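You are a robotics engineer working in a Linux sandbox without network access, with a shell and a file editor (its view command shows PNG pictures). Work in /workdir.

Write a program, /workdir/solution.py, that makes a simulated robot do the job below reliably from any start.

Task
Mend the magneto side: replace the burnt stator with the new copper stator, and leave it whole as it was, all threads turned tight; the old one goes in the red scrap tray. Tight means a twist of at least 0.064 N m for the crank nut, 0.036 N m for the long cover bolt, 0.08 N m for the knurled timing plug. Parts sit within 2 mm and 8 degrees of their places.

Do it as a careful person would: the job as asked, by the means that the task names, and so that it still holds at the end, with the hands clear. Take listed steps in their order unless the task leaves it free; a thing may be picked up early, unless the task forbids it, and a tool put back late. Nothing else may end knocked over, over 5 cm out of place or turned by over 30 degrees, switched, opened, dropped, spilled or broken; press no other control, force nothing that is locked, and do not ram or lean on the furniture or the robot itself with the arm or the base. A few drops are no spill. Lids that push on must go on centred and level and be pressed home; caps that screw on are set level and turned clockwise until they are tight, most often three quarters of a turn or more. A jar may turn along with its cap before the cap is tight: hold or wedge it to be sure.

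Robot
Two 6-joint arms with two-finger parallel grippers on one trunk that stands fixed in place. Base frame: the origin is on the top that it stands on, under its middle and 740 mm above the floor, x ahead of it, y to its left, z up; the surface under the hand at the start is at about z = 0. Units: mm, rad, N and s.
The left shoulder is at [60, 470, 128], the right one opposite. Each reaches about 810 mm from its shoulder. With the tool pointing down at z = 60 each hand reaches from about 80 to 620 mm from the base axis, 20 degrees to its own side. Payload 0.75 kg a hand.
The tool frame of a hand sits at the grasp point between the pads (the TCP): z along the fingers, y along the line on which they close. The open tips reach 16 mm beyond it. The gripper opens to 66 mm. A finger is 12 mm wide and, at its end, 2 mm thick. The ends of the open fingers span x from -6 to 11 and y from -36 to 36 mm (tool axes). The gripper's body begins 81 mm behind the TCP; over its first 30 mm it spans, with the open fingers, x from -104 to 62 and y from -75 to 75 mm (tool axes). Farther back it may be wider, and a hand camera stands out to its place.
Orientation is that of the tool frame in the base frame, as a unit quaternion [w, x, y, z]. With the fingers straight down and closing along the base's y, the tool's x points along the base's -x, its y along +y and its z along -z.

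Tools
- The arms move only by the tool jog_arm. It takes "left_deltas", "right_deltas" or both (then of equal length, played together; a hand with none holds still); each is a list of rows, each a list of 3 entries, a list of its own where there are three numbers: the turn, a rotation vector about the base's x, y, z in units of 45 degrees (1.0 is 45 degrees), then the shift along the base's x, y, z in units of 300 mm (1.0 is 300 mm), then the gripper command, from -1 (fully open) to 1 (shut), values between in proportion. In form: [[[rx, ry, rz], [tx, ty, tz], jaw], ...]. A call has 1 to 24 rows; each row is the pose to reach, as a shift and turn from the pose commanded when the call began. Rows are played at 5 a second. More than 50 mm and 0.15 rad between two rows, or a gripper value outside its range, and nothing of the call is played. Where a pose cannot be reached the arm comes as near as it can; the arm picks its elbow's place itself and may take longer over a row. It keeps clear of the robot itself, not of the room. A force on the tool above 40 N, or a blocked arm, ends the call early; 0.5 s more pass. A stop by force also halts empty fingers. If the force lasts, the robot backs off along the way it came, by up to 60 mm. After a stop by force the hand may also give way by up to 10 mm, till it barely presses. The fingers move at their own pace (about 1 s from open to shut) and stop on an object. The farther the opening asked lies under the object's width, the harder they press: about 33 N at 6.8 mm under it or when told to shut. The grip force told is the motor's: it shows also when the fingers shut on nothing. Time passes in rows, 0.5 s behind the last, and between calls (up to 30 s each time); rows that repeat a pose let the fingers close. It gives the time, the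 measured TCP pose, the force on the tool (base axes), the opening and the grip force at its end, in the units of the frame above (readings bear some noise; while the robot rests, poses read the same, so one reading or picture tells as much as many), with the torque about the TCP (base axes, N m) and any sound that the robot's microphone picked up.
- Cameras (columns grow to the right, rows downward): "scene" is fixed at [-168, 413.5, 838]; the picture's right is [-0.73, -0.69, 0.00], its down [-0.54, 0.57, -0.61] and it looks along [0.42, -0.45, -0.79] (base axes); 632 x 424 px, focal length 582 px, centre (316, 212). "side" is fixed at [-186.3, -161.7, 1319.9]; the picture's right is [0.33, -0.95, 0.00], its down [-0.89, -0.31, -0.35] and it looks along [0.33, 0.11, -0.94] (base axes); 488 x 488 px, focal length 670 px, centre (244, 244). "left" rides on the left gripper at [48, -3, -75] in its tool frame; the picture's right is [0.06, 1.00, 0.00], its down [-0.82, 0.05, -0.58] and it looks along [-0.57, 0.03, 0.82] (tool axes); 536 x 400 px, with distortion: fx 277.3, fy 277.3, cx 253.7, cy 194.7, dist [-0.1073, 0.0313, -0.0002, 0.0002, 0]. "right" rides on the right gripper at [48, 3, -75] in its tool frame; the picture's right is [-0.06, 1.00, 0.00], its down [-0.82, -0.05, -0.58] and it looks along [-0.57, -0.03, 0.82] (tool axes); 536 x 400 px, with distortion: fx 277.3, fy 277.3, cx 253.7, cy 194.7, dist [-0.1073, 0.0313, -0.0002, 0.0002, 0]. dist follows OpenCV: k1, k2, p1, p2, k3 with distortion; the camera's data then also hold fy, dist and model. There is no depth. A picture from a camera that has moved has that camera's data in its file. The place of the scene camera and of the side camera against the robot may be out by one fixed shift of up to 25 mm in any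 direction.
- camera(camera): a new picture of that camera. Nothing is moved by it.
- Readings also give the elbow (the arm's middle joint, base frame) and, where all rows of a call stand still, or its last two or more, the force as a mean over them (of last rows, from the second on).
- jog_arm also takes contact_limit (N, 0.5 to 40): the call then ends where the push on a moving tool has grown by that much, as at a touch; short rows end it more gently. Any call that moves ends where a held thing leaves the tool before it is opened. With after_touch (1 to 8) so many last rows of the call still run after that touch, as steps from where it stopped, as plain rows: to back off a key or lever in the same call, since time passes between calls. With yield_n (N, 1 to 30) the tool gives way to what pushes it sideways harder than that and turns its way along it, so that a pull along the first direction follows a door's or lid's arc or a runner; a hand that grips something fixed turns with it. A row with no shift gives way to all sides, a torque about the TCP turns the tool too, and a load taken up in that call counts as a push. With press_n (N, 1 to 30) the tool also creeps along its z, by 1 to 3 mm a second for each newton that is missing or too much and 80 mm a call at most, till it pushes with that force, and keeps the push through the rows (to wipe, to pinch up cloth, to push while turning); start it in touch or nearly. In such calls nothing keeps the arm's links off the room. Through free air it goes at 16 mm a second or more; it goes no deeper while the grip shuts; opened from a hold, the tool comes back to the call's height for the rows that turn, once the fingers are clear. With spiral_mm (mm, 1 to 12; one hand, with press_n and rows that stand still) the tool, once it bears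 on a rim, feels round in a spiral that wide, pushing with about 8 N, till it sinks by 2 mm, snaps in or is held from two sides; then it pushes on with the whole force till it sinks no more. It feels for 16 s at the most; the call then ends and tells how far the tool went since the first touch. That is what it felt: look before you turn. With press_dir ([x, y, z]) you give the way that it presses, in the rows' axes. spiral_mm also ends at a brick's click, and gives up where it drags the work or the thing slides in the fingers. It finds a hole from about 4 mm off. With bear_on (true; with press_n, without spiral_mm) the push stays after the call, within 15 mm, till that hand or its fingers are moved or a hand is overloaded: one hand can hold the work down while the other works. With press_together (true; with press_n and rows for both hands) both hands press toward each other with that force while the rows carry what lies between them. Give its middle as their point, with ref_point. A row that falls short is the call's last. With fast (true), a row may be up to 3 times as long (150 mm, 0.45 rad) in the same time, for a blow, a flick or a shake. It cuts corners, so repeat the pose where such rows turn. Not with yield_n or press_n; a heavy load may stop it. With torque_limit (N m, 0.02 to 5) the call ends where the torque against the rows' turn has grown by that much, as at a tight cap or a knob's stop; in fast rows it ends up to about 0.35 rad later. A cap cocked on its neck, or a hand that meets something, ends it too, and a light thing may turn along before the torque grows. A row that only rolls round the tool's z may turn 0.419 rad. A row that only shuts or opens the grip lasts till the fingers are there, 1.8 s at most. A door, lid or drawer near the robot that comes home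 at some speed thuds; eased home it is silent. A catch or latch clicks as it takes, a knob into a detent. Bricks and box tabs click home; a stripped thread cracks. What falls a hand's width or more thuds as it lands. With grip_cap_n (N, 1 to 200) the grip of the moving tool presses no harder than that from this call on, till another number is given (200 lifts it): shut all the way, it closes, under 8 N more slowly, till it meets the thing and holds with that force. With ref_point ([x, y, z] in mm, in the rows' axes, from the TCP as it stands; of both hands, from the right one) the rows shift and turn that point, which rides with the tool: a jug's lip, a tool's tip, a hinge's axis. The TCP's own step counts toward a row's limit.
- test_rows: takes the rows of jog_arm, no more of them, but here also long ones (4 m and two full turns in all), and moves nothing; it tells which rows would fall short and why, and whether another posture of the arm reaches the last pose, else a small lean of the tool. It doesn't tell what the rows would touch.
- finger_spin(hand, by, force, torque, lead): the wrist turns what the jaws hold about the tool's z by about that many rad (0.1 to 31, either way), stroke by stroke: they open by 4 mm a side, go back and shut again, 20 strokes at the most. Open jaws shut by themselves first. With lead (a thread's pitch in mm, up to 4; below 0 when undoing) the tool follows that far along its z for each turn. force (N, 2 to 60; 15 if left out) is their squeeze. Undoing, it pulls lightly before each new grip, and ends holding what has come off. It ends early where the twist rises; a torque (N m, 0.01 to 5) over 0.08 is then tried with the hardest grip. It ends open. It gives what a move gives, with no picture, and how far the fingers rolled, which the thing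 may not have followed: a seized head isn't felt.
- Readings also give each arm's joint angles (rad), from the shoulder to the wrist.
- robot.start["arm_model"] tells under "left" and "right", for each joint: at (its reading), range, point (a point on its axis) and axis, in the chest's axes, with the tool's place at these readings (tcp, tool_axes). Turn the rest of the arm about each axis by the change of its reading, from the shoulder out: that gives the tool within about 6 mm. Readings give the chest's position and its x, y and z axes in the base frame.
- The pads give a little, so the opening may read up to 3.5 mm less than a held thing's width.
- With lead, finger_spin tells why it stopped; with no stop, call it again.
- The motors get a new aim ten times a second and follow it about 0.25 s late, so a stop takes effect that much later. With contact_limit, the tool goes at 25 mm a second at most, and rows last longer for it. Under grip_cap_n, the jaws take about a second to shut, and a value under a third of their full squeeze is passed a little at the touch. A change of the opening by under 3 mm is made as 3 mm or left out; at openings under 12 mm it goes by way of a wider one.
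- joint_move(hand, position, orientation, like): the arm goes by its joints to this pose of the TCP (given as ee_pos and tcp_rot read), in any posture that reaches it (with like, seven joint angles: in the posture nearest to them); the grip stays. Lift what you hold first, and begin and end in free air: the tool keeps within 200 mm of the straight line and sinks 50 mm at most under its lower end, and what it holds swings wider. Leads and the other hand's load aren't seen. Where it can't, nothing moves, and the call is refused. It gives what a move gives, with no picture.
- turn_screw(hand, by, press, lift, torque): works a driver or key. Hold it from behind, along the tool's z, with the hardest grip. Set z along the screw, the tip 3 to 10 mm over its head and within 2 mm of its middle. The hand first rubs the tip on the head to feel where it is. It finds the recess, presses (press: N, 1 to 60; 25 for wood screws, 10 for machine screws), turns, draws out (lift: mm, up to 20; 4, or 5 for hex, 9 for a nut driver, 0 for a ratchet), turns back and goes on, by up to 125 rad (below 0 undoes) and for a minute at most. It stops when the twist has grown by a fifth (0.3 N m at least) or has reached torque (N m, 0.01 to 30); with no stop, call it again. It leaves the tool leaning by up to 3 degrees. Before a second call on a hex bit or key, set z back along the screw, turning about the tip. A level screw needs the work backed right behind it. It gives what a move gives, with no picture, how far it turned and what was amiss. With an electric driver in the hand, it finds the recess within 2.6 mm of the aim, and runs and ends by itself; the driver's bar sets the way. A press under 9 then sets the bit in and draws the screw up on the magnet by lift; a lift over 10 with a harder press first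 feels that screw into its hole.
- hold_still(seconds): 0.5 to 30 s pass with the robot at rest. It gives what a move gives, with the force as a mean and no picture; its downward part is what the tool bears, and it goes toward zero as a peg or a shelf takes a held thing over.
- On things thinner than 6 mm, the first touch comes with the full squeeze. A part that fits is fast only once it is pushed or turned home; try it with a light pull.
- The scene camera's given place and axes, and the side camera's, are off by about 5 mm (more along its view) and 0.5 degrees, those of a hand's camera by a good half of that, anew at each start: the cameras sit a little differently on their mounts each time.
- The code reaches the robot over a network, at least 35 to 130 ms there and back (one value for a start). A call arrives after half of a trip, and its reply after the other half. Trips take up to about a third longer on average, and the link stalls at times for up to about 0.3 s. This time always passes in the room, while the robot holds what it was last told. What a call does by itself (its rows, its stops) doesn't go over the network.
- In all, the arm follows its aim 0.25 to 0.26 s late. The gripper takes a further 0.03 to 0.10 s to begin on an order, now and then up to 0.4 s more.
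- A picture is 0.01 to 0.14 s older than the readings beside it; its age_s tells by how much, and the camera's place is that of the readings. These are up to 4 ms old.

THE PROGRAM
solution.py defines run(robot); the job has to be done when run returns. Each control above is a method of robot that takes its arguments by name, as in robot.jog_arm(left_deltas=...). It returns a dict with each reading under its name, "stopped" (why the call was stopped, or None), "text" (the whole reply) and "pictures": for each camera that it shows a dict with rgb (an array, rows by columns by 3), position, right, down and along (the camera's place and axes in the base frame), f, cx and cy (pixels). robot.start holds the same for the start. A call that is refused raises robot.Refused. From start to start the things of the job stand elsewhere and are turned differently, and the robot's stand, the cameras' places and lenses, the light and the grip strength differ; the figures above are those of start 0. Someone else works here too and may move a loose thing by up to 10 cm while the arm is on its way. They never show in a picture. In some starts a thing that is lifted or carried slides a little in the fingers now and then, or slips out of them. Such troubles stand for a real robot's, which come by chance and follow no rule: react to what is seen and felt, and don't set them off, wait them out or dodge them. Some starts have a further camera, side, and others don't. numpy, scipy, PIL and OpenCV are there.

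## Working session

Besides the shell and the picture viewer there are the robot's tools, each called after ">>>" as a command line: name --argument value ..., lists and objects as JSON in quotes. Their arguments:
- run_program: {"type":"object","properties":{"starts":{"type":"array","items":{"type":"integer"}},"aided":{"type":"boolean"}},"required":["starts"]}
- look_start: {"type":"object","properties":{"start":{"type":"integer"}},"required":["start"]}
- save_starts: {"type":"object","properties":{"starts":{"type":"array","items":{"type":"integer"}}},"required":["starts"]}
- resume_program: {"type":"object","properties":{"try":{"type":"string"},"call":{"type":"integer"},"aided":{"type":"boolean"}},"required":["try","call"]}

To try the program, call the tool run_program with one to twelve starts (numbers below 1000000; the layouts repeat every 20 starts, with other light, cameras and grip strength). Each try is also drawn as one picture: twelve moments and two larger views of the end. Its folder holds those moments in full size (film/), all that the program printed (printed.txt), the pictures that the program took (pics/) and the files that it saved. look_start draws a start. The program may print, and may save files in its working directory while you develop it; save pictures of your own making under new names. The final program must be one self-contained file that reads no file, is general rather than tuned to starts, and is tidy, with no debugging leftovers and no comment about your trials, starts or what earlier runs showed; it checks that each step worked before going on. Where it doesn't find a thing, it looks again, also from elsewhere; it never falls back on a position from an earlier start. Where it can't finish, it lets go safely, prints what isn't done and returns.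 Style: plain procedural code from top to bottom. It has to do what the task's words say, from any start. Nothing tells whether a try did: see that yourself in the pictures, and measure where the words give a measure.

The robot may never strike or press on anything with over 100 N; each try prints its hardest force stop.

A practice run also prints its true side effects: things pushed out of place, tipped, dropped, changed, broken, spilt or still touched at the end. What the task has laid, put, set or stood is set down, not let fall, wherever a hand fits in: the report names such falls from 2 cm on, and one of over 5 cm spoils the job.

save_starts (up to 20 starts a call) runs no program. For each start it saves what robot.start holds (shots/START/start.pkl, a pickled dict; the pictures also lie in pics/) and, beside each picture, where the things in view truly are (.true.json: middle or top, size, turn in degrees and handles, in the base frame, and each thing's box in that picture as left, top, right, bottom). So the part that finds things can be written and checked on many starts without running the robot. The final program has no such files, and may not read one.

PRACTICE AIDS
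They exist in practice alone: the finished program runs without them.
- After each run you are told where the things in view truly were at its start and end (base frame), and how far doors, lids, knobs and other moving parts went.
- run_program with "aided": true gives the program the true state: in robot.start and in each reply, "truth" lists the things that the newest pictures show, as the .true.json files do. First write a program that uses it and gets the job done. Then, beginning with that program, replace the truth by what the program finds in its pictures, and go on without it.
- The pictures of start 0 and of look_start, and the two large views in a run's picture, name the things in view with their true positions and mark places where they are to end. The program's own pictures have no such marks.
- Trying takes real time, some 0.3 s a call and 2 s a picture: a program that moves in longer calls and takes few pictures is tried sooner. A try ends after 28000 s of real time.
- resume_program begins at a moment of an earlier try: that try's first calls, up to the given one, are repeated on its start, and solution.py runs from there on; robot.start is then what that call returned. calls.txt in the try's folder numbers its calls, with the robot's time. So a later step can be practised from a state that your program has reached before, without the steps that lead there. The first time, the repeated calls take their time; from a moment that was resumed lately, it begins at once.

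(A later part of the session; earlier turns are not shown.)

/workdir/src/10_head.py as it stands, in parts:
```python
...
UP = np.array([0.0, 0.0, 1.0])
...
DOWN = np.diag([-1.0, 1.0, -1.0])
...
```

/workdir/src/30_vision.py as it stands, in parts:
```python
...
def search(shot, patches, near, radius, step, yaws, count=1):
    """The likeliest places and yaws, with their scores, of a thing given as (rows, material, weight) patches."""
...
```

>>> run_program --starts '[101,104,106,108,113,114,117,118]' --aided true

```text
start 101: the program ran to its end; ended at 587 s after 387 calls; force stops 0; side effects: mag cover is still touched; mag plug is still touched; picture: runs/038_start101/film.png
truly, at the start (base frame, mm): small sprocket middle [270.0, -72.0, 69.0], turned -90.0 degrees; domed magneto cover middle [244.0, 69.0, 94.0], turned -90.0 degrees; neutral switch middle [200.0, -65.0, 64.0], turned -90.0 degrees; copper stator middle [101.0, -218.0, 8.0], turned -178.0 degrees; sprocket collar middle [270.0, -72.0, 81.0], turned -90.0 degrees; long cover bolt middle [316.0, 22.0, 88.0], turned -90.0 degrees; long cover bolt middle [242.0, 140.0, 88.0], turned -90.0 degrees; long cover bolt middle [177.0, 18.0, 88.0], turned -90.0 degrees; knurled timing plug middle [245.0, 60.0, 130.0], turned -90.0 degrees; mag scrap top [315.0, 306.0, 4.0], turned -82.0 degrees; leaflet middle [475.0, -77.0, 133.0], turned -83.0 degrees; red scrap tray middle [315.0, 306.0, 11.0], turned -82.0 degrees
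truly, at the end (base frame, mm): small sprocket middle [270.0, -72.0, 69.0], turned -90.0 degrees; domed magneto cover middle [245.0, 70.0, 101.0], turned -91.0 degrees; neutral switch middle [200.0, -65.0, 64.0], turned -90.0 degrees; copper stator middle [101.0, -218.0, 8.0], turned -178.0 degrees; sprocket collar middle [270.0, -72.0, 81.0], turned -90.0 degrees; long cover bolt middle [316.0, 22.0, 94.0], turned 49.0 degrees; long cover bolt middle [245.0, 141.0, 96.0], turned 78.0 degrees; long cover bolt middle [177.0, 20.0, 97.0], turned -11.0 degrees; knurled timing plug middle [247.0, 61.0, 136.0], turned -91.0 degrees; mag scrap top [315.0, 306.0, 4.0], turned -82.0 degrees; leaflet middle [475.0, -77.0, 133.0], turned -83.0 degrees; red scrap tray middle [315.0, 306.0, 11.0], turned -82.0 degrees

start 104: the program ran to its end; ended at 1025 s after 727 calls; force stops 0; side effects: none; picture: runs/038_start104/film.png
truly, at the start (base frame, mm): small sprocket middle [220.0, -72.0, 69.0], turned -90.0 degrees; domed magneto cover middle [194.0, 69.0, 94.0], turned -90.0 degrees; neutral switch middle [150.0, -65.0, 64.0], turned -90.0 degrees; copper stator middle [178.0, -201.0, 8.0], turned 177.0 degrees; sprocket collar middle [220.0, -72.0, 81.0], turned -90.0 degrees; long cover bolt middle [266.0, 22.0, 88.0], turned -90.0 degrees; long cover bolt middle [192.0, 140.0, 88.0], turned -90.0 degrees; long cover bolt middle [127.0, 18.0, 88.0], turned -90.0 degrees; knurled timing plug middle [195.0, 60.0, 130.0], turned -90.0 degrees; mag scrap top [188.0, 295.0, 4.0], turned -95.0 degrees; leaflet middle [489.0, 122.0, 133.0], turned -86.0 degrees; red scrap tray middle [188.0, 295.0, 11.0], turned -95.0 degrees
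truly, at the end (base frame, mm): small sprocket middle [220.0, -72.0, 69.0], turned -90.0 degrees; domed magneto cover middle [196.0, 71.0, 101.0], turned -92.0 degrees; neutral switch middle [150.0, -65.0, 64.0], turned -90.0 degrees; copper stator middle [178.0, -201.0, 8.0], turned 177.0 degrees; sprocket collar middle [220.0, -72.0, 81.0], turned -90.0 degrees; long cover bolt middle [266.0, 22.0, 94.0], turned 138.0 degrees; long cover bolt middle [196.0, 141.0, 97.0], turned 138.0 degrees; long cover bolt middle [127.0, 21.0, 97.0], turned 87.0 degrees; knurled timing plug middle [198.0, 61.0, 136.0], turned -92.0 degrees; mag scrap top [188.0, 295.0, 4.0], turned -95.0 degrees; red scrap tray middle [188.0, 295.0, 11.0], turned -95.0 degrees; leaflet middle [489.0, 122.0, 133.0], turned -86.0 degrees
solution.py:1641: RuntimeWarning: invalid value encountered in arccos
  note(tag, '(%.1f %.1f %.1f) y%.1f t%.1f' % (t[0], t[1], t[2] - 60, heading(A[:, 0]) / DEG, np.arccos(A[2, 2]) / DEG), *[f(o) + ' |' for o in things('domed') + things('bolt') + things('plug')])

start 106: the program ran to its end; ended at 989 s after 687 calls; force stops 0; side effects: mag cover is still touched; mag plug is still touched; picture: runs/038_start106/film.png
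truly, at the start (base frame, mm): small sprocket middle [270.0, -172.0, 69.0], turned -90.0 degrees; domed magneto cover middle [244.0, -31.0, 94.0], turned -90.0 degrees; neutral switch middle [200.0, -165.0, 64.0], turned -90.0 degrees; copper stator middle [34.0, -192.0, 8.0], turned -62.0 degrees; sprocket collar middle [270.0, -172.0, 81.0], turned -90.0 degrees; long cover bolt middle [316.0, -78.0, 88.0], turned -90.0 degrees; long cover bolt middle [242.0, 40.0, 88.0], turned -90.0 degrees; long cover bolt middle [177.0, -82.0, 88.0], turned -90.0 degrees; knurled timing plug middle [245.0, -40.0, 130.0], turned -90.0 degrees; mag scrap top [177.0, 214.0, 4.0], turned -87.0 degrees; leaflet middle [492.0, -195.0, 133.0], turned -93.0 degrees; red scrap tray middle [177.0, 214.0, 11.0], turned -87.0 degrees
truly, at the end (base frame, mm): small sprocket middle [270.0, -172.0, 69.0], turned -90.0 degrees; domed magneto cover middle [242.0, -30.0, 101.0], turned -88.0 degrees; neutral switch middle [200.0, -165.0, 64.0], turned -90.0 degrees; copper stator middle [34.0, -192.0, 8.0], turned -62.0 degrees; sprocket collar middle [270.0, -172.0, 81.0], turned -90.0 degrees; long cover bolt middle [316.0, -73.0, 97.0], turned 3.0 degrees; long cover bolt middle [238.0, 41.0, 97.0], turned -149.0 degrees; long cover bolt middle [177.0, -82.0, 94.0], turned -72.0 degrees; knurled timing plug middle [242.0, -39.0, 136.0], turned -83.0 degrees; mag scrap top [177.0, 214.0, 4.0], turned -87.0 degrees; leaflet middle [492.0, -195.0, 133.0], turned -93.0 degrees; red scrap tray middle [177.0, 214.0, 11.0], turned -87.0 degrees
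solution.py:1641: RuntimeWarning: invalid value encountered in arccos
  note(tag, '(%.1f %.1f %.1f) y%.1f t%.1f' % (t[0], t[1], t[2] - 60, heading(A[:, 0]) / DEG, np.arccos(A[2, 2]) / DEG), *[f(o) + ' |' for o in things('domed') + things('bolt') + things('plug')])

start 108: the program ran to its end; ended at 1032 s after 682 calls; force stops 1, the hardest at 40 N; side effects: none; picture: runs/038_start108/film.png
truly, at the start (base frame, mm): small sprocket middle [270.0, -72.0, 69.0], turned -90.0 degrees; domed magneto cover middle [244.0, 69.0, 94.0], turned -90.0 degrees; neutral switch middle [200.0, -65.0, 64.0], turned -90.0 degrees; copper stator middle [159.0, -247.0, 8.0], turned 62.0 degrees; sprocket collar middle [270.0, -72.0, 81.0], turned -90.0 degrees; long cover bolt middle [316.0, 22.0, 88.0], turned -90.0 degrees; long cover bolt middle [242.0, 140.0, 88.0], turned -90.0 degrees; long cover bolt middle [177.0, 18.0, 88.0], turned -90.0 degrees; knurled timing plug middle [245.0, 60.0, 130.0], turned -90.0 degrees; mag scrap top [311.0, 272.0, 4.0], turned -89.0 degrees; red scrap tray middle [311.0, 272.0, 11.0], turned -89.0 degrees; leaflet middle [498.0, -1.0, 133.0], turned -90.0 degrees
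truly, at the end (base frame, mm): small sprocket middle [270.0, -72.0, 69.0], turned -90.0 degrees; domed magneto cover middle [245.0, 69.0, 94.0], turned -90.0 degrees; neutral switch middle [200.0, -65.0, 64.0], turned -90.0 degrees; copper stator middle [159.0, -247.0, 8.0], turned 62.0 degrees; sprocket collar middle [270.0, -72.0, 81.0], turned -90.0 degrees; long cover bolt middle [316.0, 22.0, 94.0], turned -31.0 degrees; long cover bolt middle [242.0, 140.0, 94.0], turned -13.0 degrees; long cover bolt middle [177.0, 18.0, 94.0], turned 49.0 degrees; knurled timing plug middle [245.0, 61.0, 130.0], turned -90.0 degrees; mag scrap top [311.0, 272.0, 4.0], turned -89.0 degrees; leaflet middle [498.0, -1.0, 133.0], turned -90.0 degrees; red scrap tray middle [311.0, 272.0, 11.0], turned -89.0 degrees

start 113: the program ran to its end; ended at 1137 s after 800 calls; force stops 1, the hardest at 40 N; side effects: none; picture: runs/038_start113/film.png
truly, at the start (base frame, mm): small sprocket middle [220.0, -122.0, 69.0], turned -90.0 degrees; domed magneto cover middle [194.0, 19.0, 94.0], turned -90.0 degrees; neutral switch middle [150.0, -115.0, 64.0], turned -90.0 degrees; copper stator middle [139.0, -290.0, 8.0], turned -44.0 degrees; sprocket collar middle [220.0, -122.0, 81.0], turned -90.0 degrees; long cover bolt middle [266.0, -27.0, 88.0], turned -90.0 degrees; long cover bolt middle [192.0, 90.0, 88.0], turned -90.0 degrees; long cover bolt middle [127.0, -32.0, 88.0], turned -90.0 degrees; knurled timing plug middle [195.0, 10.0, 130.0], turned -90.0 degrees; mag scrap top [283.0, 243.0, 4.0], turned -87.0 degrees; leaflet middle [444.0, -108.0, 133.0], turned -77.0 degrees; red scrap tray middle [283.0, 243.0, 11.0], turned -87.0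 degrees
truly, at the end (base frame, mm): small sprocket middle [220.0, -122.0, 69.0], turned -90.0 degrees; domed magneto cover middle [194.0, 18.0, 94.0], turned -90.0 degrees; neutral switch middle [150.0, -115.0, 64.0], turned -90.0 degrees; copper stator middle [139.0, -290.0, 8.0], turned -44.0 degrees; sprocket collar middle [220.0, -122.0, 81.0], turned -90.0 degrees; long cover bolt middle [266.0, -27.0, 94.0], turned -7.0 degrees; long cover bolt middle [192.0, 90.0, 94.0], turned 145.0 degrees; long cover bolt middle [127.0, -32.0, 94.0], turned -135.0 degrees; knurled timing plug middle [195.0, 10.0, 130.0], turned -90.0 degrees; mag scrap top [283.0, 243.0, 4.0], turned -87.0 degrees; leaflet middle [444.0, -108.0, 133.0], turned -77.0 degrees; red scrap tray middle [283.0, 243.0, 11.0], turned -87.0 degrees

start 114: the program ran to its end; ended at 1193 s after 868 calls; force stops 0; side effects: none; picture: runs/038_start114/film.png
truly, at the start (base frame, mm): small sprocket middle [270.0, -72.0, 69.0], turned -90.0 degrees; domed magneto cover middle [244.0, 69.0, 94.0], turned -90.0 degrees; neutral switch middle [200.0, -65.0, 64.0], turned -90.0 degrees; copper stator middle [122.0, -193.0, 8.0], turned -21.0 degrees; sprocket collar middle [270.0, -72.0, 81.0], turned -90.0 degrees; long cover bolt middle [316.0, 23.0, 88.0], turned -90.0 degrees; long cover bolt middle [242.0, 140.0, 88.0], turned -90.0 degrees; long cover bolt middle [177.0, 18.0, 88.0], turned -90.0 degrees; knurled timing plug middle [245.0, 60.0, 130.0], turned -90.0 degrees; mag scrap top [189.0, 297.0, 4.0], turned -72.0 degrees; leaflet middle [494.0, 51.0, 133.0], turned -94.0 degrees; red scrap tray middle [189.0, 297.0, 11.0], turned -72.0 degrees
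truly, at the end (base frame, mm): small sprocket middle [270.0, -72.0, 69.0], turned -90.0 degrees; domed magneto cover middle [244.0, 68.0, 94.0], turned -90.0 degrees; neutral switch middle [200.0, -65.0, 64.0], turned -90.0 degrees; copper stator middle [122.0, -193.0, 8.0], turned -21.0 degrees; sprocket collar middle [270.0, -72.0, 81.0], turned -90.0 degrees; long cover bolt middle [316.0, 23.0, 94.0], turned 66.0 degrees; long cover bolt middle [242.0, 140.0, 94.0], turned 168.0 degrees; long cover bolt middle [177.0, 18.0, 94.0], turned 101.0 degrees; knurled timing plug middle [245.0, 59.0, 130.0], turned -89.0 degrees; mag scrap top [189.0, 297.0, 4.0], turned -72.0 degrees; leaflet middle [494.0, 51.0, 133.0], turned -94.0 degrees; red scrap tray middle [189.0, 297.0, 11.0], turned -72.0 degrees

start 117: the program ran to its end; ended at 754 s after 490 calls; force stops 1, the hardest at 40 N; side effects: mag cover is still touched; mag plug is still touched; picture: runs/038_start117/film.png
truly, at the start (base frame, mm): small sprocket middle [220.0, -172.0, 69.0], turned -90.0 degrees; domed magneto cover middle [194.0, -31.0, 94.0], turned -90.0 degrees; neutral switch middle [150.0, -165.0, 64.0], turned -90.0 degrees; copper stator middle [97.0, -286.0, 8.0], turned 107.0 degrees; sprocket collar middle [220.0, -172.0, 81.0], turned -90.0 degrees; long cover bolt middle [266.0, -77.0, 88.0], turned -90.0 degrees; long cover bolt middle [192.0, 40.0, 88.0], turned -90.0 degrees; long cover bolt middle [127.0, -82.0, 88.0], turned -90.0 degrees; knurled timing plug middle [195.0, -40.0, 130.0], turned -90.0 degrees; mag scrap top [205.0, 167.0, 4.0], turned -91.0 degrees; leaflet middle [442.0, -168.0, 133.0], turned -81.0 degrees
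truly, at the end (base frame, mm): small sprocket middle [220.0, -172.0, 69.0], turned -90.0 degrees; domed magneto cover middle [196.0, -24.0, 100.0], turned -90.0 degrees; neutral switch middle [150.0, -165.0, 64.0], turned -90.0 degrees; copper stator middle [97.0, -286.0, 8.0], turned 107.0 degrees; sprocket collar middle [220.0, -172.0, 81.0], turned -90.0 degrees; long cover bolt middle [267.0, -70.0, 88.0], turned 139.0 degrees; long cover bolt middle [194.0, 47.0, 103.0], turned -110.0 degrees; long cover bolt middle [129.0, -74.0, 89.0], turned 124.0 degrees; knurled timing plug middle [197.0, -37.0, 135.0], turned -90.0 degrees; mag scrap top [205.0, 167.0, 4.0], turned -91.0 degrees; red scrap tray middle [205.0, 167.0, 11.0], turned -91.0 degrees; leaflet middle [442.0, -168.0, 133.0], turned -81.0 degrees
solution.py:1641: RuntimeWarning: invalid value encountered in arccos
  note(tag, '(%.1f %.1f %.1f) y%.1f t%.1f' % (t[0], t[1], t[2] - 60, heading(A[:, 0]) / DEG, np.arccos(A[2, 2]) / DEG), *[f(o) + ' |' for o in things('domed') + things('bolt') + things('plug')])

start 118: the program ran to its end; ended at 1303 s after 901 calls; force stops 1, the hardest at 40 N; side effects: none; picture: runs/038_start118/film.png
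truly, at the start (base frame, mm): small sprocket middle [220.0, -122.0, 69.0], turned -90.0 degrees; domed magneto cover middle [194.0, 19.0, 94.0], turned -90.0 degrees; neutral switch middle [150.0, -115.0, 64.0], turned -90.0 degrees; copper stator middle [83.0, -246.0, 8.0], turned -126.0 degrees; sprocket collar middle [220.0, -122.0, 81.0], turned -90.0 degrees; long cover bolt middle [266.0, -27.0, 88.0], turned -90.0 degrees; long cover bolt middle [192.0, 90.0, 88.0], turned -90.0 degrees; long cover bolt middle [127.0, -32.0, 88.0], turned -90.0 degrees; knurled timing plug middle [195.0, 10.0, 130.0], turned -90.0 degrees; mag scrap top [161.0, 241.0, 4.0], turned -109.0 degrees; leaflet middle [483.0, 63.0, 133.0], turned -98.0 degrees; red scrap tray middle [161.0, 241.0, 11.0], turned -109.0 degrees
truly, at the end (base frame, mm): small sprocket middle [220.0, -122.0, 69.0], turned -90.0 degrees; domed magneto cover middle [194.0, 18.0, 94.0], turned -90.0 degrees; neutral switch middle [150.0, -115.0, 64.0], turned -90.0 degrees; copper stator middle [83.0, -246.0, 8.0], turned -126.0 degrees; sprocket collar middle [220.0, -122.0, 81.0], turned -90.0 degrees; long cover bolt middle [266.0, -27.0, 94.0], turned -145.0 degrees; long cover bolt middle [192.0, 90.0, 94.0], turned 118.0 degrees; long cover bolt middle [127.0, -32.0, 94.0], turned 142.0 degrees; knurled timing plug middle [195.0, 9.0, 130.0], turned -90.0 degrees; mag scrap top [161.0, 241.0, 4.0], turned -109.0 degrees; red scrap tray middle [161.0, 241.0, 11.0], turned -109.0 degrees; leaflet middle [483.0, 63.0, 133.0], turned -98.0 degrees
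solution.py:1641: RuntimeWarning: invalid value encountered in arccos
  note(tag, '(%.1f %.1f %.1f) y%.1f t%.1f' % (t[0], t[1], t[2] - 60, heading(A[:, 0]) / DEG, np.arccos(A[2, 2]) / DEG), *[f(o) + ' |' for o in things('domed') + things('bolt') + things('plug')])
```

```bash
cd /workdir; for r in runs/038_*; do echo $r; grep "^\[.*DOWN\|NOTSEAT\|THROWN\|NOGRIP\|LOST\|STOP\|RETHR\|Error" $r/log.txt | sed 's/\[[0-9]* [0-9]*\]//' | awk '{ if ($1 ~ /DOWN/) print $1,$2,$3,$4,$7,$8,$9,$10,$11,"| z", $15,$21,$27,$34; else print substr($0,1,100)}' | tr -d '[],' | paste -sd';' | fold -w 240; done
```

```text
runs/038_start101
 STOP stopped in row 4 (left hand): the held thing left the tool; the commanded pose is now the meas; LOST the cover left the fingers T-1 9 94 y0 t0;DOWN2 (0.2 0.1 -0.6) -1 9 94 y0 t0 | z 94 94 94 y0; STOP stopped in row 4 (left hand): the 
held thing left the tool; the commanded pose is now the meas; LOST the cover left the fingers T-1 8 94 y0 t0;DOWN0 (0.6 -1.7 2.2) -1 8 96 y0 t2 | z 94 94 94 y0; STOP stopped in row 4 (left hand): the held thing left the tool; the commanded 
pose is now the meas; LOST the cover left the fingers T0 9 94 y0 t0; STOP stopped in row 4 (left hand): the held thing left the tool; the commanded pose is now the meas; LOST the cover left the fingers T-1 9 94 y0 t0; STOP stopped in row 3 
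(left hand): the held thing left the tool; the commanded pose is now the meas; LOST the cover left the fingers T0 10 100 y-1 t2; NOGRIP
runs/038_start104
DOWN2 (-0.2 0.1 0.3) -1 9 95 y0 t0 | z 94 94 94 y0; STOP stopped in row 4 (left hand): the held thing left the tool; the commanded pose is now the meas; LOST the cover left the fingers T-1 8 94 y0 t0; STOP stopped in row 4 (left hand): the 
held thing left the tool; the commanded pose is now the meas; LOST the cover left the fingers T-1 9 94 y0 t0;DOWN1 (-0.0 -0.8 -0.5) -1 9 94 y0 t0 | z 94 94 94 y0;DOWN1 (-0.1 0.0 0.8) -1 9 95 y0 t0 | z 94 94 94 y0;DOWN0 (0.4 -0.8 0.3) -1 8 9
4 y0 t0 | z 94 94 94 y0; STOP stopped in row 4 (left hand): the held thing left the tool; the commanded pose is now the meas; LOST the cover left the fingers T-1 8 94 y0 t0; STOP stopped in row 4 (left hand): the held thing left the tool; t
he commanded pose is now the meas; LOST the cover left the fingers T-1 9 94 y0 t0;DOWN2 (0.4 0.3 -0.5) -1 10 94 y0 t0 | z 94 94 94 y0; STOP stopped in row 4 (left hand): the held thing left the tool; the commanded pose is now the meas; LOST
 the cover left the fingers T0 8 94 y0 t0;DOWN2 (2.3 -1.2 -0.3) -1 9 94 y0 t0 | z 94 94 94 y0; STOP stopped in row 4 (left hand): the held thing left the tool; the commanded pose is now the meas; LOST the cover left the fingers T-1 9 94 y0 
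t0; STOP stopped in row 4 (left hand): the held thing left the tool; the commanded pose is now the meas; LOST the cover left the fingers T0 9 94 y0 t0; STOP stopped in row 4 (left hand): the held thing left the tool; the commanded pose is n
ow the meas; LOST the cover left the fingers T-2 9 94 y0 t0; STOP stopped in row 4 (left hand): the held thing left the tool; the commanded pose is now the meas; LOST the cover left the fingers T-1 9 94 y0 t0; STOP stopped in row 4 (left ha
nd): the held thing left the tool; the commanded pose is now the meas; LOST the cover left the fingers T0 9 94 y0 t0; STOP stopped in row 4 (left hand): the held thing left the tool; the commanded pose is now the meas; LOST the cover left t
he fingers T-1 9 94 y0 t0; STOP stopped in row 4 (left hand): the held thing left the tool; the commanded pose is now the meas; LOST the cover left the fingers T1 11 101 y-2 t2
runs/038_start106
 STOP stopped in row 4 (right hand): the held thing left the tool; the commanded pose is now the mea; LOST the cover left the fingers T-2 9 94 y0 t0; STOP stopped in row 4 (right hand): the held thing left the tool; the commanded pose is no
w the mea; LOST the cover left the fingers T-1 8 94 y0 t0;DOWN0 (0.8 -0.3 0.0) -1 8 94 y0 t0 | z 94 94 94 y0; STOP stopped in row 4 (right hand): the held thing left the tool; the commanded pose is now the mea; LOST the cover left the finge
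rs T-1 8 94 y0 t0; STOP stopped in row 4 (right hand): the held thing left the tool; the commanded pose is now the mea; LOST the cover left the fingers T-1 8 94 y0 t0; STOP stopped in row 4 (right hand): the held thing left the tool; the co
mmanded pose is now the mea; LOST the cover left the fingers T-1 9 94 y0 t0;DOWN2 (0.5 0.4 -0.2) -1 8 94 y0 t0 | z 94 94 94 y0;DOWN1 (0.2 0.2 0.3) -2 8 94 y0 t0 | z 94 94 94 y0;DOWN2 (1.1 0.3 0.2) -2 8 94 y0 t0 | z 94 94 94 y0;DOWN2 (1.7 0.
5 -0.7) -1 8 94 y0 t0 | z 94 94 94 y4; STOP stopped in row 4 (right hand): the held thing left the tool; the commanded pose is now the mea; LOST the cover left the fingers T0 9 94 y0 t0;DOWN2 (0.7 1.6 -0.4) -1 9 94 y0 t0 | z 94 94 94 y5; ST
OP stopped in row 4 (right hand): the held thing left the tool; the commanded pose is now the mea; LOST the cover left the fingers T0 8 94 y0 t0; STOP stopped in row 4 (right hand): the held thing left the tool; the commanded pose is now th
e mea; LOST the cover left the fingers T-3 11 101 y2 t2; NOGRIP
runs/038_start108
 STOP stopped in row 3 (left hand): the force on the tool passed its limit at 40 N (the readings are; LOST the cover left the fingers T-1 9 94 y0 t0; STOP stopped in row 4 (left hand): the held thing left the tool; the commanded pose is now
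 the meas; LOST the cover left the fingers T-2 8 94 y0 t0; STOP stopped in row 4 (left hand): the held thing left the tool; the commanded pose is now the meas; LOST the cover left the fingers T-1 9 94 y0 t0; STOP stopped in row 4 (left hand
): the held thing left the tool; the commanded pose is now the meas; LOST the cover left the fingers T-1 9 94 y0 t0; STOP stopped in row 4 (left hand): the held thing left the tool; the commanded pose is now the meas; LOST the cover left th
e fingers T-1 8 94 y0 t0; STOP stopped in row 4 (left hand): the held thing left the tool; the commanded pose is now the meas; LOST the cover left the fingers T-1 8 94 y0 t0; STOP stopped in row 4 (left hand): the held thing left the tool; 
the commanded pose is now the meas; LOST the cover left the fingers T-1 9 94 y0 t0; STOP stopped in row 4 (left hand): the held thing left the tool; the commanded pose is now the meas; LOST the cover left the fingers T0 9 94 y0 t0; RETHREAD
ED; STOP stopped in row 4 (left hand): the held thing left the tool; the commanded pose is now the meas; LOST the cover left the fingers T0 9 94 y0 t0;DOWN2 (0.5 -0.5 -0.3) -1 9 94 y0 t0 | z 94 94 93 y0; RETHREADED; STOP stopped in row 4 (l
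eft hand): the held thing left the tool; the commanded pose is now the meas; LOST the cover left the fingers T0 9 94 y0 t0; STOP stopped in row 4 (left hand): the held thing left the tool; the commanded pose is now the meas; LOST the cover 
left the fingers T-1 9 94 y0 t0; STOP stopped in row 4 (left hand): the held thing left the tool; the commanded pose is now the meas; LOST the cover left the fingers T-1 9 94 y0 t0; STOP stopped in row 4 (left hand): the held thing left the
 tool; the commanded pose is now the meas; LOST the cover left the fingers T-1 8 94 y0 t0; STOP stopped in row 4 (left hand): the held thing left the tool; the commanded pose is now the meas; LOST the cover left the fingers T0 8 94 y0 t0; S
TOP stopped in row 4 (left hand): the held thing left the tool; the commanded pose is now the meas; LOST the cover left the fingers T-1 9 94 y0 t0; STOP stopped in row 4 (left hand): the held thing left the tool; the commanded pose is now t
he meas; LOST the cover left the fingers T0 8 94 y0 t0; STOP stopped in row 4 (left hand): the held thing left the tool; the commanded pose is now the meas; LOST the cover left the fingers T0 9 94 y0 t0
runs/038_start113
DOWN1 (0.9 -1.2 -0.1) -1 10 94 y0 t0 | z 94 93 93 y4; RETHREADED; RETHREADED;DOWN1 (-0.2 0.3 -0.3) -1 10 94 y0 t0 | z 94 94 94 y4; STOP stopped in row 4 (left hand): the held thing left the tool; the commanded pose is now the meas; LOST the
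 cover left the fingers T-1 9 94 y0 t0; STOP stopped in row 4 (left hand): the held thing left the tool; the commanded pose is now the meas; LOST the cover left the fingers T-2 9 94 y0 t0;DOWN2 (0.3 -0.0 -0.3) -1 9 94 y0 t0 | z 94 94 94 y1;
DOWN0 (0.5 -1.1 0.7) 0 8 94 y0 t0 | z 94 94 94 y1; STOP stopped in row 4 (left hand): the held thing left the tool; the commanded pose is now the meas; LOST the cover left the fingers T-2 8 94 y0 t0; STOP stopped in row 4 (left hand): the h
eld thing left the tool; the commanded pose is now the meas; LOST the cover left the fingers T-1 9 94 y0 t0; STOP stopped in row 4 (left hand): the held thing left the tool; the commanded pose is now the meas; LOST the cover left the finger
s T0 8 94 y0 t0;DOWN0 (-0.0 0.4 0.4) -1 9 94 y0 t0 | z 94 94 94 y0;DOWN2 (-0.2 -0.3 -0.4) -1 10 94 y0 t0 | z 94 94 94 y1;DOWN2 (-0.1 -0.3 -0.0) -1 9 94 y0 t0 | z 94 94 94 y1; STOP stopped in row 4 (left hand): the held thing left the tool; 
the commanded pose is now the meas; LOST the cover left the fingers T-1 9 94 y0 t0; STOP stopped in row 4 (left hand): the held thing left the tool; the commanded pose is now the meas; LOST the cover left the fingers T-1 8 94 y0 t0;DOWN0 (0
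.6 -1.1 0.5) -1 8 94 y0 t0 | z 94 94 94 y0; STOP stopped in row 4 (left hand): the held thing left the tool; the commanded pose is now the meas; LOST the cover left the fingers T-1 8 94 y0 t0; STOP stopped in row 4 (left hand): the force on
 the tool passed its limit at 40 N (the readings are; LOST the cover left the fingers T-1 9 94 y0 t0; STOP stopped in row 4 (left hand): the held thing left the tool; the commanded pose is now the meas; LOST the cover left the fingers T-1 8
 94 y0 t0
runs/038_start114
 STOP stopped in row 4 (left hand): the held thing left the tool; the commanded pose is now the meas; LOST the cover left the fingers T0 8 94 y0 t0;DOWN0 (0.0 -0.7 -0.1) -1 8 94 y0 t0 | z 94 94 94 y0; STOP stopped in row 4 (left hand): the 
held thing left the tool; the commanded pose is now the meas; LOST the cover left the fingers T-2 9 94 y0 t0; STOP stopped in row 4 (left hand): the held thing left the tool; the commanded pose is now the meas; LOST the cover left the finge
rs T0 9 94 y0 t0; STOP stopped in row 4 (left hand): the held thing left the tool; the commanded pose is now the meas; LOST the cover left the fingers T-1 9 94 y0 t0; STOP stopped in row 4 (left hand): the held thing left the tool; the comm
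anded pose is now the meas; LOST the cover left the fingers T-1 10 94 y0 t0; RETHREADED;DOWN0 (0.7 -1.4 1.0) -1 8 95 y0 t0 | z 94 94 94 y0; STOP stopped in row 4 (left hand): the held thing left the tool; the commanded pose is now the meas;
 LOST the cover left the fingers T-1 9 94 y0 t0; STOP stopped in row 4 (left hand): the held thing left the tool; the commanded pose is now the meas; LOST the cover left the fingers T-1 8 94 y0 t0;DOWN1 (0.0 0.4 -0.4) -1 9 94 y0 t0 | z 94 9
4 94 y0;DOWN0 (0.7 -0.7 0.1) -1 9 94 y0 t0 | z 94 94 94 y0; STOP stopped in row 4 (left hand): the held thing left the tool; the commanded pose is now the meas; LOST the cover left the fingers T-2 9 94 y0 t0;DOWN1 (0.2 0.2 0.2) -1 9 94 y0 t
0 | z 94 94 94 y0;DOWN2 (0.4 -0.7 -0.7) -1 9 94 y0 t0 | z 94 94 94 y1; STOP stopped in row 4 (left hand): the held thing left the tool; the commanded pose is now the meas; LOST the cover left the fingers T-1 8 94 y0 t0;DOWN2 (0.3 0.5 -0.9) 
-1 9 94 y0 t0 | z 94 94 94 y0;DOWN2 (-0.2 0.6 -0.2) -1 9 94 y0 t0 | z 94 94 94 y1; STOP stopped in row 4 (left hand): the held thing left the tool; the commanded pose is now the meas; LOST the cover left the fingers T-1 8 94 y0 t0
runs/038_start117
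DOWN0 (0.1 1.2 0.1) -1 9 94 y0 t0 | z 94 94 94 y1;DOWN2 (-0.2 -0.6 -0.2) -1 8 94 y0 t0 | z 94 94 94 y2; STOP stopped in row 4 (right hand): the held thing left the tool; the commanded pose is now the mea; LOST the cover left the fingers T-1
 8 94 y0 t0; STOP stopped in row 3 (right hand): the force on the tool passed its limit at 40 N (the readings ar;DOWN1 (-1.8 0.5 0.2) -1 8 94 y0 t0 | z 94 94 94 y0; STOP stopped in row 4 (right hand): the held thing left the tool; the comma
nded pose is now the mea; LOST the cover left the fingers T-1 10 94 y0 t0;DOWN2 (2.5 4.6 6.7) 1 15 102 y0 t5 | z 97 101 97 y0; NOTSEATED; NOGRIP
runs/038_start118
 STOP stopped in row 4 (right hand): the held thing left the tool; the commanded pose is now the mea; LOST the cover left the fingers T0 9 94 y0 t0; STOP stopped in row 4 (right hand): the held thing left the tool; the commanded pose is now
 the mea; LOST the cover left the fingers T-1 9 94 y0 t0;DOWN0 (-0.8 0.9 0.6) -1 9 94 y0 t0 | z 94 94 94 y0; STOP stopped in row 4 (right hand): the held thing left the tool; the commanded pose is now the mea; LOST the cover left the finger
s T0 8 94 y0 t0; STOP stopped in row 4 (right hand): the held thing left the tool; the commanded pose is now the mea; LOST the cover left the fingers T-1 9 94 y0 t0;DOWN0 (0.7 1.0 0.9) -1 10 94 y0 t0 | z 94 94 94 y1; STOP stopped in row 4 (
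right hand): the held thing left the tool; the commanded pose is now the mea; LOST the cover left the fingers T-1 9 94 y0 t0;DOWN0 (0.6 0.9 0.1) -1 10 94 y0 t0 | z 94 94 94 y0; STOP stopped in row 4 (right hand): the held thing left the too
l; the commanded pose is now the mea; LOST the cover left the fingers T-1 9 94 y0 t0;DOWN0 (1.2 0.1 0.3) 0 9 94 y0 t0 | z 94 94 94 y0; STOP stopped in row 4 (right hand): the held thing left the tool; the commanded pose is now the mea; LOST
 the cover left the fingers T0 9 94 y0 t0; STOP stopped in row 4 (right hand): the held thing left the tool; the commanded pose is now the mea; LOST the cover left the fingers T-2 9 94 y0 t0; RETHREADED; STOP stopped in row 3 (right hand): 
the force on the tool passed its limit at 40 N (the readings ar;DOWN1 (1.7 -0.2 -0.8) -1 9 94 y0 t0 | z 94 94 94 y0; STOP stopped in row 4 (right hand): the held thing left the tool; the commanded pose is now the mea; LOST the cover left th
e fingers T-1 8 94 y0 t0; STOP stopped in row 4 (right hand): the held thing left the tool; the commanded pose is now the mea; LOST the cover left the fingers T0 9 94 y0 t0;DOWN0 (0.3 0.3 0.2) -1 9 94 y0 t0 | z 94 94 94 y0;DOWN1 (0.4 -0.6 7
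.7) -1 9 102 y0 t2 | z 96 97 96 y0; STOP stopped in row 4 (right hand): the held thing left the tool; the commanded pose is now the mea; LOST the cover left the fingers T-1 8 94 y0 t0
```

```bash
cd /workdir; cat > /tmp/w/c1.py <<'E'
import re,glob,sys,collections
pat=re.compile(r'\[(-?\d+), (-?\d+), (-?\d+)\] y(-?\d+) t(\d+)')
def parse(l):
    b=[float(x) for x in re.search(r'\(([^)]*)\)',l).group(1).split()]
    return b,[[int(x) for x in m] for m in pat.findall(l)]
if __name__=='__main__':
  for r in sorted(glob.glob('runs/037_*')):
    seq=[];prev=None
    for l in open(r+'/log.txt'):
        if '== cycle' in l: head=l.split('==')[1].strip(); seq=[]
        elif 'END' in l: prev=[int(m[2]) for m in pat.findall(l)]
        elif re.search(r'\]  up| UP\d',l):
            b,T=parse(l); seq.append('%.0f:%d/%s t%d'%(b[2],T[0][2]-94,''.join('%x'%min(15,max(0,t[2]-94)) for t in T[1:4]),T[0][4]))
            if ' UP' in l and 'up 0' not in head and (prev is None or prev[0]==94): print(r[-3:],head[6:13],prev and prev[1:4],' '.join(seq))
E
python /tmp/w/c1.py | cut -c1-250
```

```text
101 0 up 2  None 3:2/000 t0 4:4/000 t0 6:6/000 t0 9:9/223 t0 14:14/878 t0 16:16/99a t0 30:30/fff t0
101 2 up 2  [94, 94, 94] 3:3/000 t0 4:4/000 t0 6:6/000 t0 6:6/001 t1 11:10/335 t1 13:13/667 t1 18:18/bbd t1 28:28/fff t1
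101 4 up 1  [94, 94, 94] 2:2/000 t0 3:3/000 t0 6:6/000 t0 6:6/000 t0 8:7/120 t1 11:11/554 t1 13:13/776 t1 16:16/aa8 t1 29:29/fff t1
101 5 up 1  [94, 94, 94] 2:2/000 t0 3:3/000 t0 6:6/000 t0 6:6/000 t0 9:9/233 t0 11:10/444 t0 12:12/666 t0 15:15/989 t0 30:30/fff t0
101 6 up 1  [94, 94, 94] 3:3/000 t0 4:4/000 t0 5:5/000 t0 6:6/000 t0 10:10/335 t1 12:12/547 t1 13:13/659 t1 15:15/87b t1 28:28/fff t1
101 12 up 2 [94, 94, 94] 2:2/000 t0 4:4/000 t0 5:5/000 t0 7:7/100 t0 11:10/544 t0 12:11/645 t1 13:13/867 t1 17:17/baa t1 29:28/fff t1
101 13 up 1 [94, 94, 94] 3:3/000 t0 4:4/000 t0 5:5/000 t0 6:6/000 t0 7:6/010 t1 8:8/140 t2 13:13/784 t2 17:17/bd8 t2 31:31/fff t2
104 2 up 2  [94, 94, 94] 3:3/000 t0 4:3/000 t0 6:6/000 t0 9:9/223 t0 13:13/667 t0 17:16/aab t0 31:31/fff t1
106 0 up 2  None 3:3/000 t0 6:6/000 t0 7:7/011 t1 8:8/033 t1 10:10/255 t2 14:14/589 t2 19:19/ade t2 30:29/fff t1
106 1 up 2  [94, 94, 94] 3:3/000 t0 4:5/000 t0 6:6/000 t0 8:8/211 t0 11:11/544 t0 14:14/878 t0 15:15/989 t0 21:21/fff t0 30:30/fff t0
106 2 up 1  [94, 94, 94] 4:3/000 t0 5:4/000 t0 6:6/000 t0 9:8/222 t0 10:9/333 t0 11:11/545 t0 14:14/788 t0 16:16/9aa t0 33:33/fff t0
106 3 up 2  [94, 94, 94] 4:4/000 t0 6:5/000 t0 6:6/000 t0 8:8/032 t1 9:9/043 t2 10:9/054 t2 10:9/054 t3 10:9/055 t3 10:9/055 t3 20:17/6cc t3 32:29/fff t2
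106 4 up 2  [94, 94, 94] 4:4/000 t0 5:5/000 t0 6:6/100 t1 10:9/522 t1 12:12/755 t1 14:14/a77 t1 17:17/caa t1 31:31/fff t1
108 0 up 2  None 4:4/000 t0 6:6/000 t0 6:6/000 t0 8:8/222 t0 13:13/667 t0 14:13/777 t0 15:15/999 t0 30:29/fff t0
108 1 up 2  [94, 94, 94] 3:3/000 t0 6:5/000 t0 6:6/000 t0 10:10/344 t0 11:11/455 t0 12:12/566 t0 15:15/899 t0 28:28/fff t0
108 2 up 2  [94, 94, 94] 1:1/000 t0 4:4/000 t0 6:6/000 t0 8:8/111 t0 11:11/445 t0 12:12/655 t0 14:14/787 t0 17:16/aaa t0 30:30/fff t0
108 3 up 2  [94, 94, 94] 2:2/000 t0 5:5/000 t0 6:6/000 t0 9:9/323 t0 11:10/444 t0 15:14/878 t0 16:15/999 t0 31:30/fff t0
108 4 up 1  [94, 94, 94] 2:1/000 t0 4:4/000 t0 6:5/000 t0 7:7/003 t1 11:10/326 t2 12:11/548 t2 14:14/76a t2 16:15/87a t1 29:28/fff t2
108 5 up 1  [94, 94, 94] 2:2/000 t0 4:4/000 t0 6:6/000 t0 6:6/000 t0 8:8/222 t0 11:11/545 t0 15:15/999 t0 30:29/fff t0
108 6 up 1  [94, 94, 94] 2:2/000 t0 3:3/000 t0 4:4/000 t0 6:6/000 t0 10:10/434 t0 11:11/555 t0 13:12/666 t0 16:15/989 t1 28:27/fff t0
108 7 up 1  [94, 94, 94] 1:1/000 t0 3:3/000 t0 5:5/000 t0 6:6/000 t0 13:12/568 t1 13:13/578 t1 16:15/7aa t1 27:27/fff t1
108 8 up 2  [94, 94, 94] 3:2/000 t0 6:6/000 t0 8:7/101 t0 10:10/434 t1 11:10/445 t1 14:14/778 t0 15:15/889 t0 30:29/fff t1
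108 9 up 1  [94, 94, 94] 3:3/000 t0 3:3/000 t0 5:5/000 t0 6:6/000 t0 9:9/333 t0 12:12/666 t0 15:14/888 t0 18:18/ccc t0 31:31/fff t0
108 10 up 2 [94, 94, 94] 3:3/000 t0 5:5/000 t0 6:6/000 t0 8:8/222 t0 11:10/445 t0 13:13/767 t0 16:16/99a t0 28:28/fff t0
108 11 up 1 [94, 94, 94] 2:2/000 t0 3:3/000 t0 5:5/000 t0 6:6/000 t0 9:9/333 t0 12:12/656 t0 13:13/767 t0 17:17/baa t0 28:27/fff t0
108 12 up 1 [94, 94, 94] 3:2/000 t0 4:4/000 t0 5:5/000 t0 6:6/000 t0 8:8/221 t0 11:10/444 t0 13:13/777 t0 16:16/aaa t0 30:30/fff t0
108 13 up 1 [94, 94, 94] 1:1/000 t0 5:5/000 t0 6:6/000 t0 7:7/002 t1 10:9/325 t1 11:11/437 t1 13:12/658 t2 15:15/87b t1 30:30/fff t2
113 0 up 1  None 3:3/000 t0 4:4/000 t0 5:5/000 t0 6:6/000 t0 10:10/444 t0 12:11/555 t0 12:12/666 t0 16:15/999 t0 30:30/fff t0
114 0 up 2  None 2:2/000 t0 3:3/000 t0 6:6/000 t0 7:6/001 t1 10:9/325 t1 13:12/648 t1 14:13/75a t2 17:16/a9c t1 31:30/fff t1
114 1 up 1  [94, 94, 94] 2:2/000 t0 3:3/000 t0 4:4/000 t0 6:6/000 t0 8:8/221 t0 12:12/655 t0 16:16/aa9 t0 31:31/fff t0
117 0 up 1  None 5:5/000 t0 5:5/000 t0 6:6/000 t0 6:6/000 t0 8:8/320 t1 12:12/674 t1 14:14/895 t2 19:19/eeb t2 32:31/fff t2
117 1 up 1  [94, 94, 94] 2:1/000 t0 6:5/000 t0 6:6/000 t0 7:7/110 t1 9:8/330 t2 12:12/773 t2 13:13/784 t2 14:14/995 t2 17:17/cc8 t2 29:29/fff t2
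117 2 up 2  [94, 94, 94] 3:3/000 t0 6:5/000 t0 7:7/001 t1 10:10/335 t1 11:11/546 t1 13:13/667 t1 16:15/98a t1 30:30/fff t1
117 3 up 1  [94, 94, 94] 2:2/000 t0 4:3/000 t0 6:6/000 t0 7:7/003 t2 10:10/336 t1 12:12/558 t1 14:14/77a t1 16:15/88b t2 30:30/fff t1
117 4 up 2  [94, 94, 94] 5:5/000 t0 6:6/000 t0 6:6/000 t0 8:8/123 t1 13:13/568 t1 15:14/789 t1 15:15/78a t1 30:30/fff t1
118 0 up 1  None 4:4/000 t0 5:4/000 t0 5:5/000 t0 7:6/000 t0 12:12/556 t0 14:13/777 t0 16:16/99a t0 32:32/fff t0
118 1 up 1  [94, 94, 94] 4:4/000 t0 4:4/000 t0 5:5/000 t0 6:6/010 t1 10:10/343 t0 10:10/444 t0 15:14/898 t1 20:19/ded t0 30:30/fff t1
118 2 up 1  [94, 94, 94] 4:4/000 t0 5:5/000 t0 6:6/000 t0 8:8/122 t1 12:12/576 t1 17:16/9ba t1 32:31/fff t1
```

```bash
cd /workdir; cat > /tmp/w/c2.py <<'E'
import sys; sys.path.insert(0,'/tmp/w')
from c1 import *
cnt=collections.Counter()
for r in sorted(glob.glob('runs/038_*')):
    L=open(r+'/log.txt').read().split('== cycle')[1:]
    for c in L:
        h=c.split('\n')[0].split(); up,down=int(h[2]),int(h[4])
        cnt['up',up,'LOST' in c]+=1
        if 'DOWN' in c: cnt['down',down,'NOTSEATED' in c]+=1
        if up==0 and 'UP0' in c:
            ls=c.split('\n'); s=[parse(l) for l in ls if re.search(r'\]  up| UP\d',l)]
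            print(r[-3:],h[0],' '.join('%.0f:%d/%s t%d'%(b[2],T[0][2]-94,''.join('%x'%min(15,max(0,t[2]-94)) for t in T[1:4]),T[0][4]) for b,T in s), end='   ')
            for l in ls:
                if re.search(r'\]  dn|DOWN',l):
                    b,T=parse(l); print('|',l.split()[2],b,T[0],[t[2] for t in T[1:4]],end='')
            print()
print(sorted(cnt.items()))
E
python /tmp/w/c2.py | cut -c1-220; grep -A14 "cycle 7" runs/038_start117/log.txt | cut -c1-200 | tail -3;  grep -B7 "NOTSEAT" runs/038_start117/log.txt | cut -c1-200
```

```text
101 1 8:7/110 t1 29:28/fff t0   | dn [0.1, -0.5, 19.3] [-1, 8, 113, 0, 0] [107, 107, 107]| DOWN2 [0.2, 0.1, -0.6] [-1, 9, 94, 0, 0] [94, 94, 94]
101 3 8:8/230 t1 29:28/fff t1   | dn [-0.3, -0.6, 15.4] [-2, 8, 109, 0, 0] [103, 103, 104]| DOWN0 [0.6, -1.7, 2.2] [-1, 8, 96, 0, 2] [94, 94, 94]
104 0 10:9/226 t2 29:28/fff t3   | dn [-0.2, 1.9, 22.4] [-1, 10, 116, 0, 0] [110, 110, 110]| DOWN2 [-0.2, 0.1, 0.3] [-1, 9, 95, 0, 0] [94, 94, 94]
104 3 10:8/232 t1 29:28/fff t0   | dn [0.3, 0.3, 15.1] [-1, 9, 109, 0, 0] [103, 102, 103]| DOWN1 [-0.0, -0.8, -0.5] [-1, 9, 94, 0, 0] [94, 94, 94]
104 4 9:8/222 t0 29:28/fff t0   | dn [-0.1, -0.1, 15.2] [-1, 9, 109, 0, 0] [103, 102, 103]| DOWN1 [-0.1, 0.0, 0.8] [-1, 9, 95, 0, 0] [94, 94, 94]
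104 5 7:6/000 t0 29:28/fff t1   | dn [0.2, -0.3, 15.9] [-1, 9, 110, 0, 1] [104, 103, 104]| DOWN0 [0.4, -0.8, 0.3] [-1, 8, 94, 0, 0] [94, 94, 94]
104 8 8:8/112 t0 30:29/fff t0   | dn [-0.4, -0.3, 21.9] [-2, 8, 116, 0, 0] [110, 109, 110]| DOWN2 [0.4, 0.3, -0.5] [-1, 10, 94, 0, 0] [94, 94, 94]
106 6 10:8/301 t1 30:27/fff t1   | dn [0.2, 0.2, 21.9] [-1, 9, 115, 0, 0] [108, 109, 109]| DOWN2 [0.5, 0.4, -0.2] [-1, 8, 94, 0, 0] [94, 94, 94]
106 7 9:8/212 t1 30:29/fff t0   | dn [-0.3, 0.4, 14.2] [-2, 9, 108, 0, 0] [101, 102, 102]| DOWN1 [0.2, 0.2, 0.3] [-2, 8, 94, 0, 0] [94, 94, 94]
106 8 13:11/464 t1 27:26/fff t1   | dn [0.2, 0.7, 18.8] [-1, 9, 113, 0, 1] [105, 107, 107]| DOWN2 [1.1, 0.3, 0.2] [-2, 8, 94, 0, 0] [94, 94, 94]
106 9 8:7/012 t1 29:26/fff t3   | dn [0.4, 0.3, 21.9] [-1, 9, 115, 0, 0] [109, 109, 109]| DOWN2 [1.7, 0.5, -0.7] [-1, 8, 94, 0, 0] [94, 94, 94]
106 11 10:9/233 t0 30:29/fff t0   | dn [-0.0, -1.1, 18.6] [-1, 8, 112, -1, 0] [106, 106, 106]| DOWN2 [0.7, 1.6, -0.4] [-1, 9, 94, 0, 0] [94, 94, 94]
113 1 10:10/333 t0 30:30/fff t0   | dn [0.5, -0.6, 15.4] [0, 9, 109, 0, 0] [103, 102, 103]| DOWN1 [-0.2, 0.3, -0.3] [-1, 10, 94, 0, 0] [94, 94, 94]
113 4 10:10/443 t1 28:27/fff t1   | dn [-0.0, 0.7, 18.9] [-1, 9, 112, 0, 0] [106, 106, 106]| DOWN2 [0.3, -0.0, -0.3] [-1, 9, 94, 0, 0] [94, 94, 94]
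113 5 10:9/432 t1 29:28/fff t1   | dn [-1.0, 0.2, 15.6] [-2, 9, 109, 0, 0] [103, 102, 103]| DOWN0 [0.5, -1.1, 0.7] [0, 8, 94, 0, 0] [94, 94, 94]
113 9 8:8/230 t1 29:28/fff t1   | dn [-0.1, -0.3, 13.4] [-1, 8, 107, 0, 0] [101, 101, 101]| DOWN0 [-0.0, 0.4, 0.4] [-1, 9, 94, 0, 0] [94, 94, 94]
113 10 10:10/342 t1 30:29/fff t1   | dn [0.1, -0.2, 18.6] [-1, 9, 112, 0, 0] [106, 106, 106]| DOWN2 [-0.2, -0.3, -0.4] [-1, 10, 94, 0, 0] [94, 94, 94]
113 11 10:9/423 t1 29:28/fff t1   | dn [-0.1, 0.6, 19.2] [-1, 10, 113, 0, 0] [107, 106, 107]| DOWN2 [-0.1, -0.3, -0.0] [-1, 9, 94, 0, 0] [94, 94, 94]
114 9 7:7/101 t1 29:28/fff t1   | dn [-0.3, 0.4, 15.6] [-1, 9, 110, 0, 0] [104, 103, 104]| DOWN1 [0.0, 0.4, -0.4] [-1, 9, 94, 0, 0] [94, 94, 94]
114 10 8:7/003 t2 28:26/fff t2   | dn [-0.0, -0.9, 15.8] [-1, 8, 109, 0, 1] [103, 103, 104]| DOWN0 [0.7, -0.7, 0.1] [-1, 9, 94, 0, 0] [94, 94, 94]
114 12 8:7/102 t1 30:29/fff t1   | dn [0.5, -0.5, 13.6] [-1, 8, 107, 0, 0] [101, 101, 102]| DOWN1 [0.2, 0.2, 0.2] [-1, 9, 94, 0, 0] [94, 94, 94]
114 13 7:7/003 t2 30:23/fef t3   | dn [0.2, 0.4, 20.3] [-1, 9, 114, 0, 0] [108, 108, 108]| DOWN2 [0.4, -0.7, -0.7] [-1, 9, 94, 0, 0] [94, 94, 94]
114 15 8:7/212 t0 30:29/fff t1   | dn [0.1, -0.2, 20.4] [-1, 8, 114, 0, 1] [108, 107, 109]| DOWN2 [0.3, 0.5, -0.9] [-1, 9, 94, 0, 0] [94, 94, 94]
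114 16 7:6/002 t1 30:28/fff t3   | dn [-0.0, 0.1, 21.7] [-1, 9, 115, 0, 0] [109, 109, 110]| DOWN2 [-0.2, 0.6, -0.2] [-1, 9, 94, 0, 0] [94, 94, 94]
118 5 9:8/231 t1 30:30/fff t1   | dn [-0.0, -0.3, 12.2] [-1, 9, 106, 0, 0] [100, 99, 100]| DOWN0 [0.7, 1.0, 0.9] [-1, 10, 94, 0, 0] [94, 94, 94]
118 9 8:7/002 t1 28:21/fcf t2   | dn [-0.7, -0.1, 13.1] [-2, 9, 107, 0, 0] [101, 100, 100]| DOWN0 [1.2, 0.1, 0.3] [0, 9, 94, 0, 0] [94, 94, 94]
118 12 10:9/432 t1 31:30/fff t0   | dn [0.1, 0.3, 12.7] [-1, 9, 106, 0, 0] [100, 100, 101]| DOWN1 [1.7, -0.2, -0.8] [-1, 9, 94, 0, 0] [94, 94, 94]
118 15 7:7/001 t1 31:30/fff t1   | dn [0.6, -0.9, 15.0] [0, 8, 109, 0, 0] [102, 102, 103]| DOWN0 [0.3, 0.3, 0.2] [-1, 9, 94, 0, 0] [94, 94, 94]
118 16 11:7/003 t1 31:27/fff t1   | dn [1.2, 3.7, 14.3] [0, 12, 108, 0, 0] [101, 102, 102]| DOWN1 [0.4, -0.6, 7.7] [-1, 9, 102, 0, 2] [96, 97, 96]
[(('down', 0, False), 15), (('down', 1, False), 10), (('down', 2, False), 16), (('down', 2, True), 1), (('up', 0, False), 31), (('up', 0, True), 5), (('up', 1, False), 14), (('up', 1, True), 29), (('up', 2, True), 41)]
[461 700]  hold cover [-0.5   0.18  0.19] [-0.   -0.03 -0.1 ] 0.9 0.45 T[176, -451, 34] y0 t0
[465 710]  hold cover [-0.23  0.08  0.18] [-0.27 -0.23  0.2 ] 0.91 0.46 T[-1, 9, 163] y0 t1
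[470 717]  dn (0.2 -0.4 20.0) y-0.1 t0.2 [-1, 9, 114] y0 t0 | [-68, -43, 107] y-156 t0 | [-4, 80, 107] y-19 t0 | [71, -38, 108] y-126 t0 | [0, 0, 149] y0 t0 |
[471 718] DOWN2 (2.5 4.6 6.7) y-0.3 t1.8 [1, 15, 102] y0 t5 | [-66, -37, 97] y-158 t6 | [-2, 86, 101] y-19 t5 | [72, -32, 97] y-127 t6 | [2, 3, 137] y0 t5 |
[471 718]  force [-1.5, -5.5, -1.6]
[475 723] END T[1, 16, 100] y0 t7 T[73, -30, 88] y-131 t7 T[-2, 87, 103] y-20 t7 T[-66, -34, 91] y-146 t7 T[2, 3, 135] y0 t7
[476 723]  lies cover [1.37 1.09 3.29] [-0.33  0.82 -0.4 ] 0.49 0.36 T[1, 16, 100] y0 t7
[476 723] NOTSEATED
```

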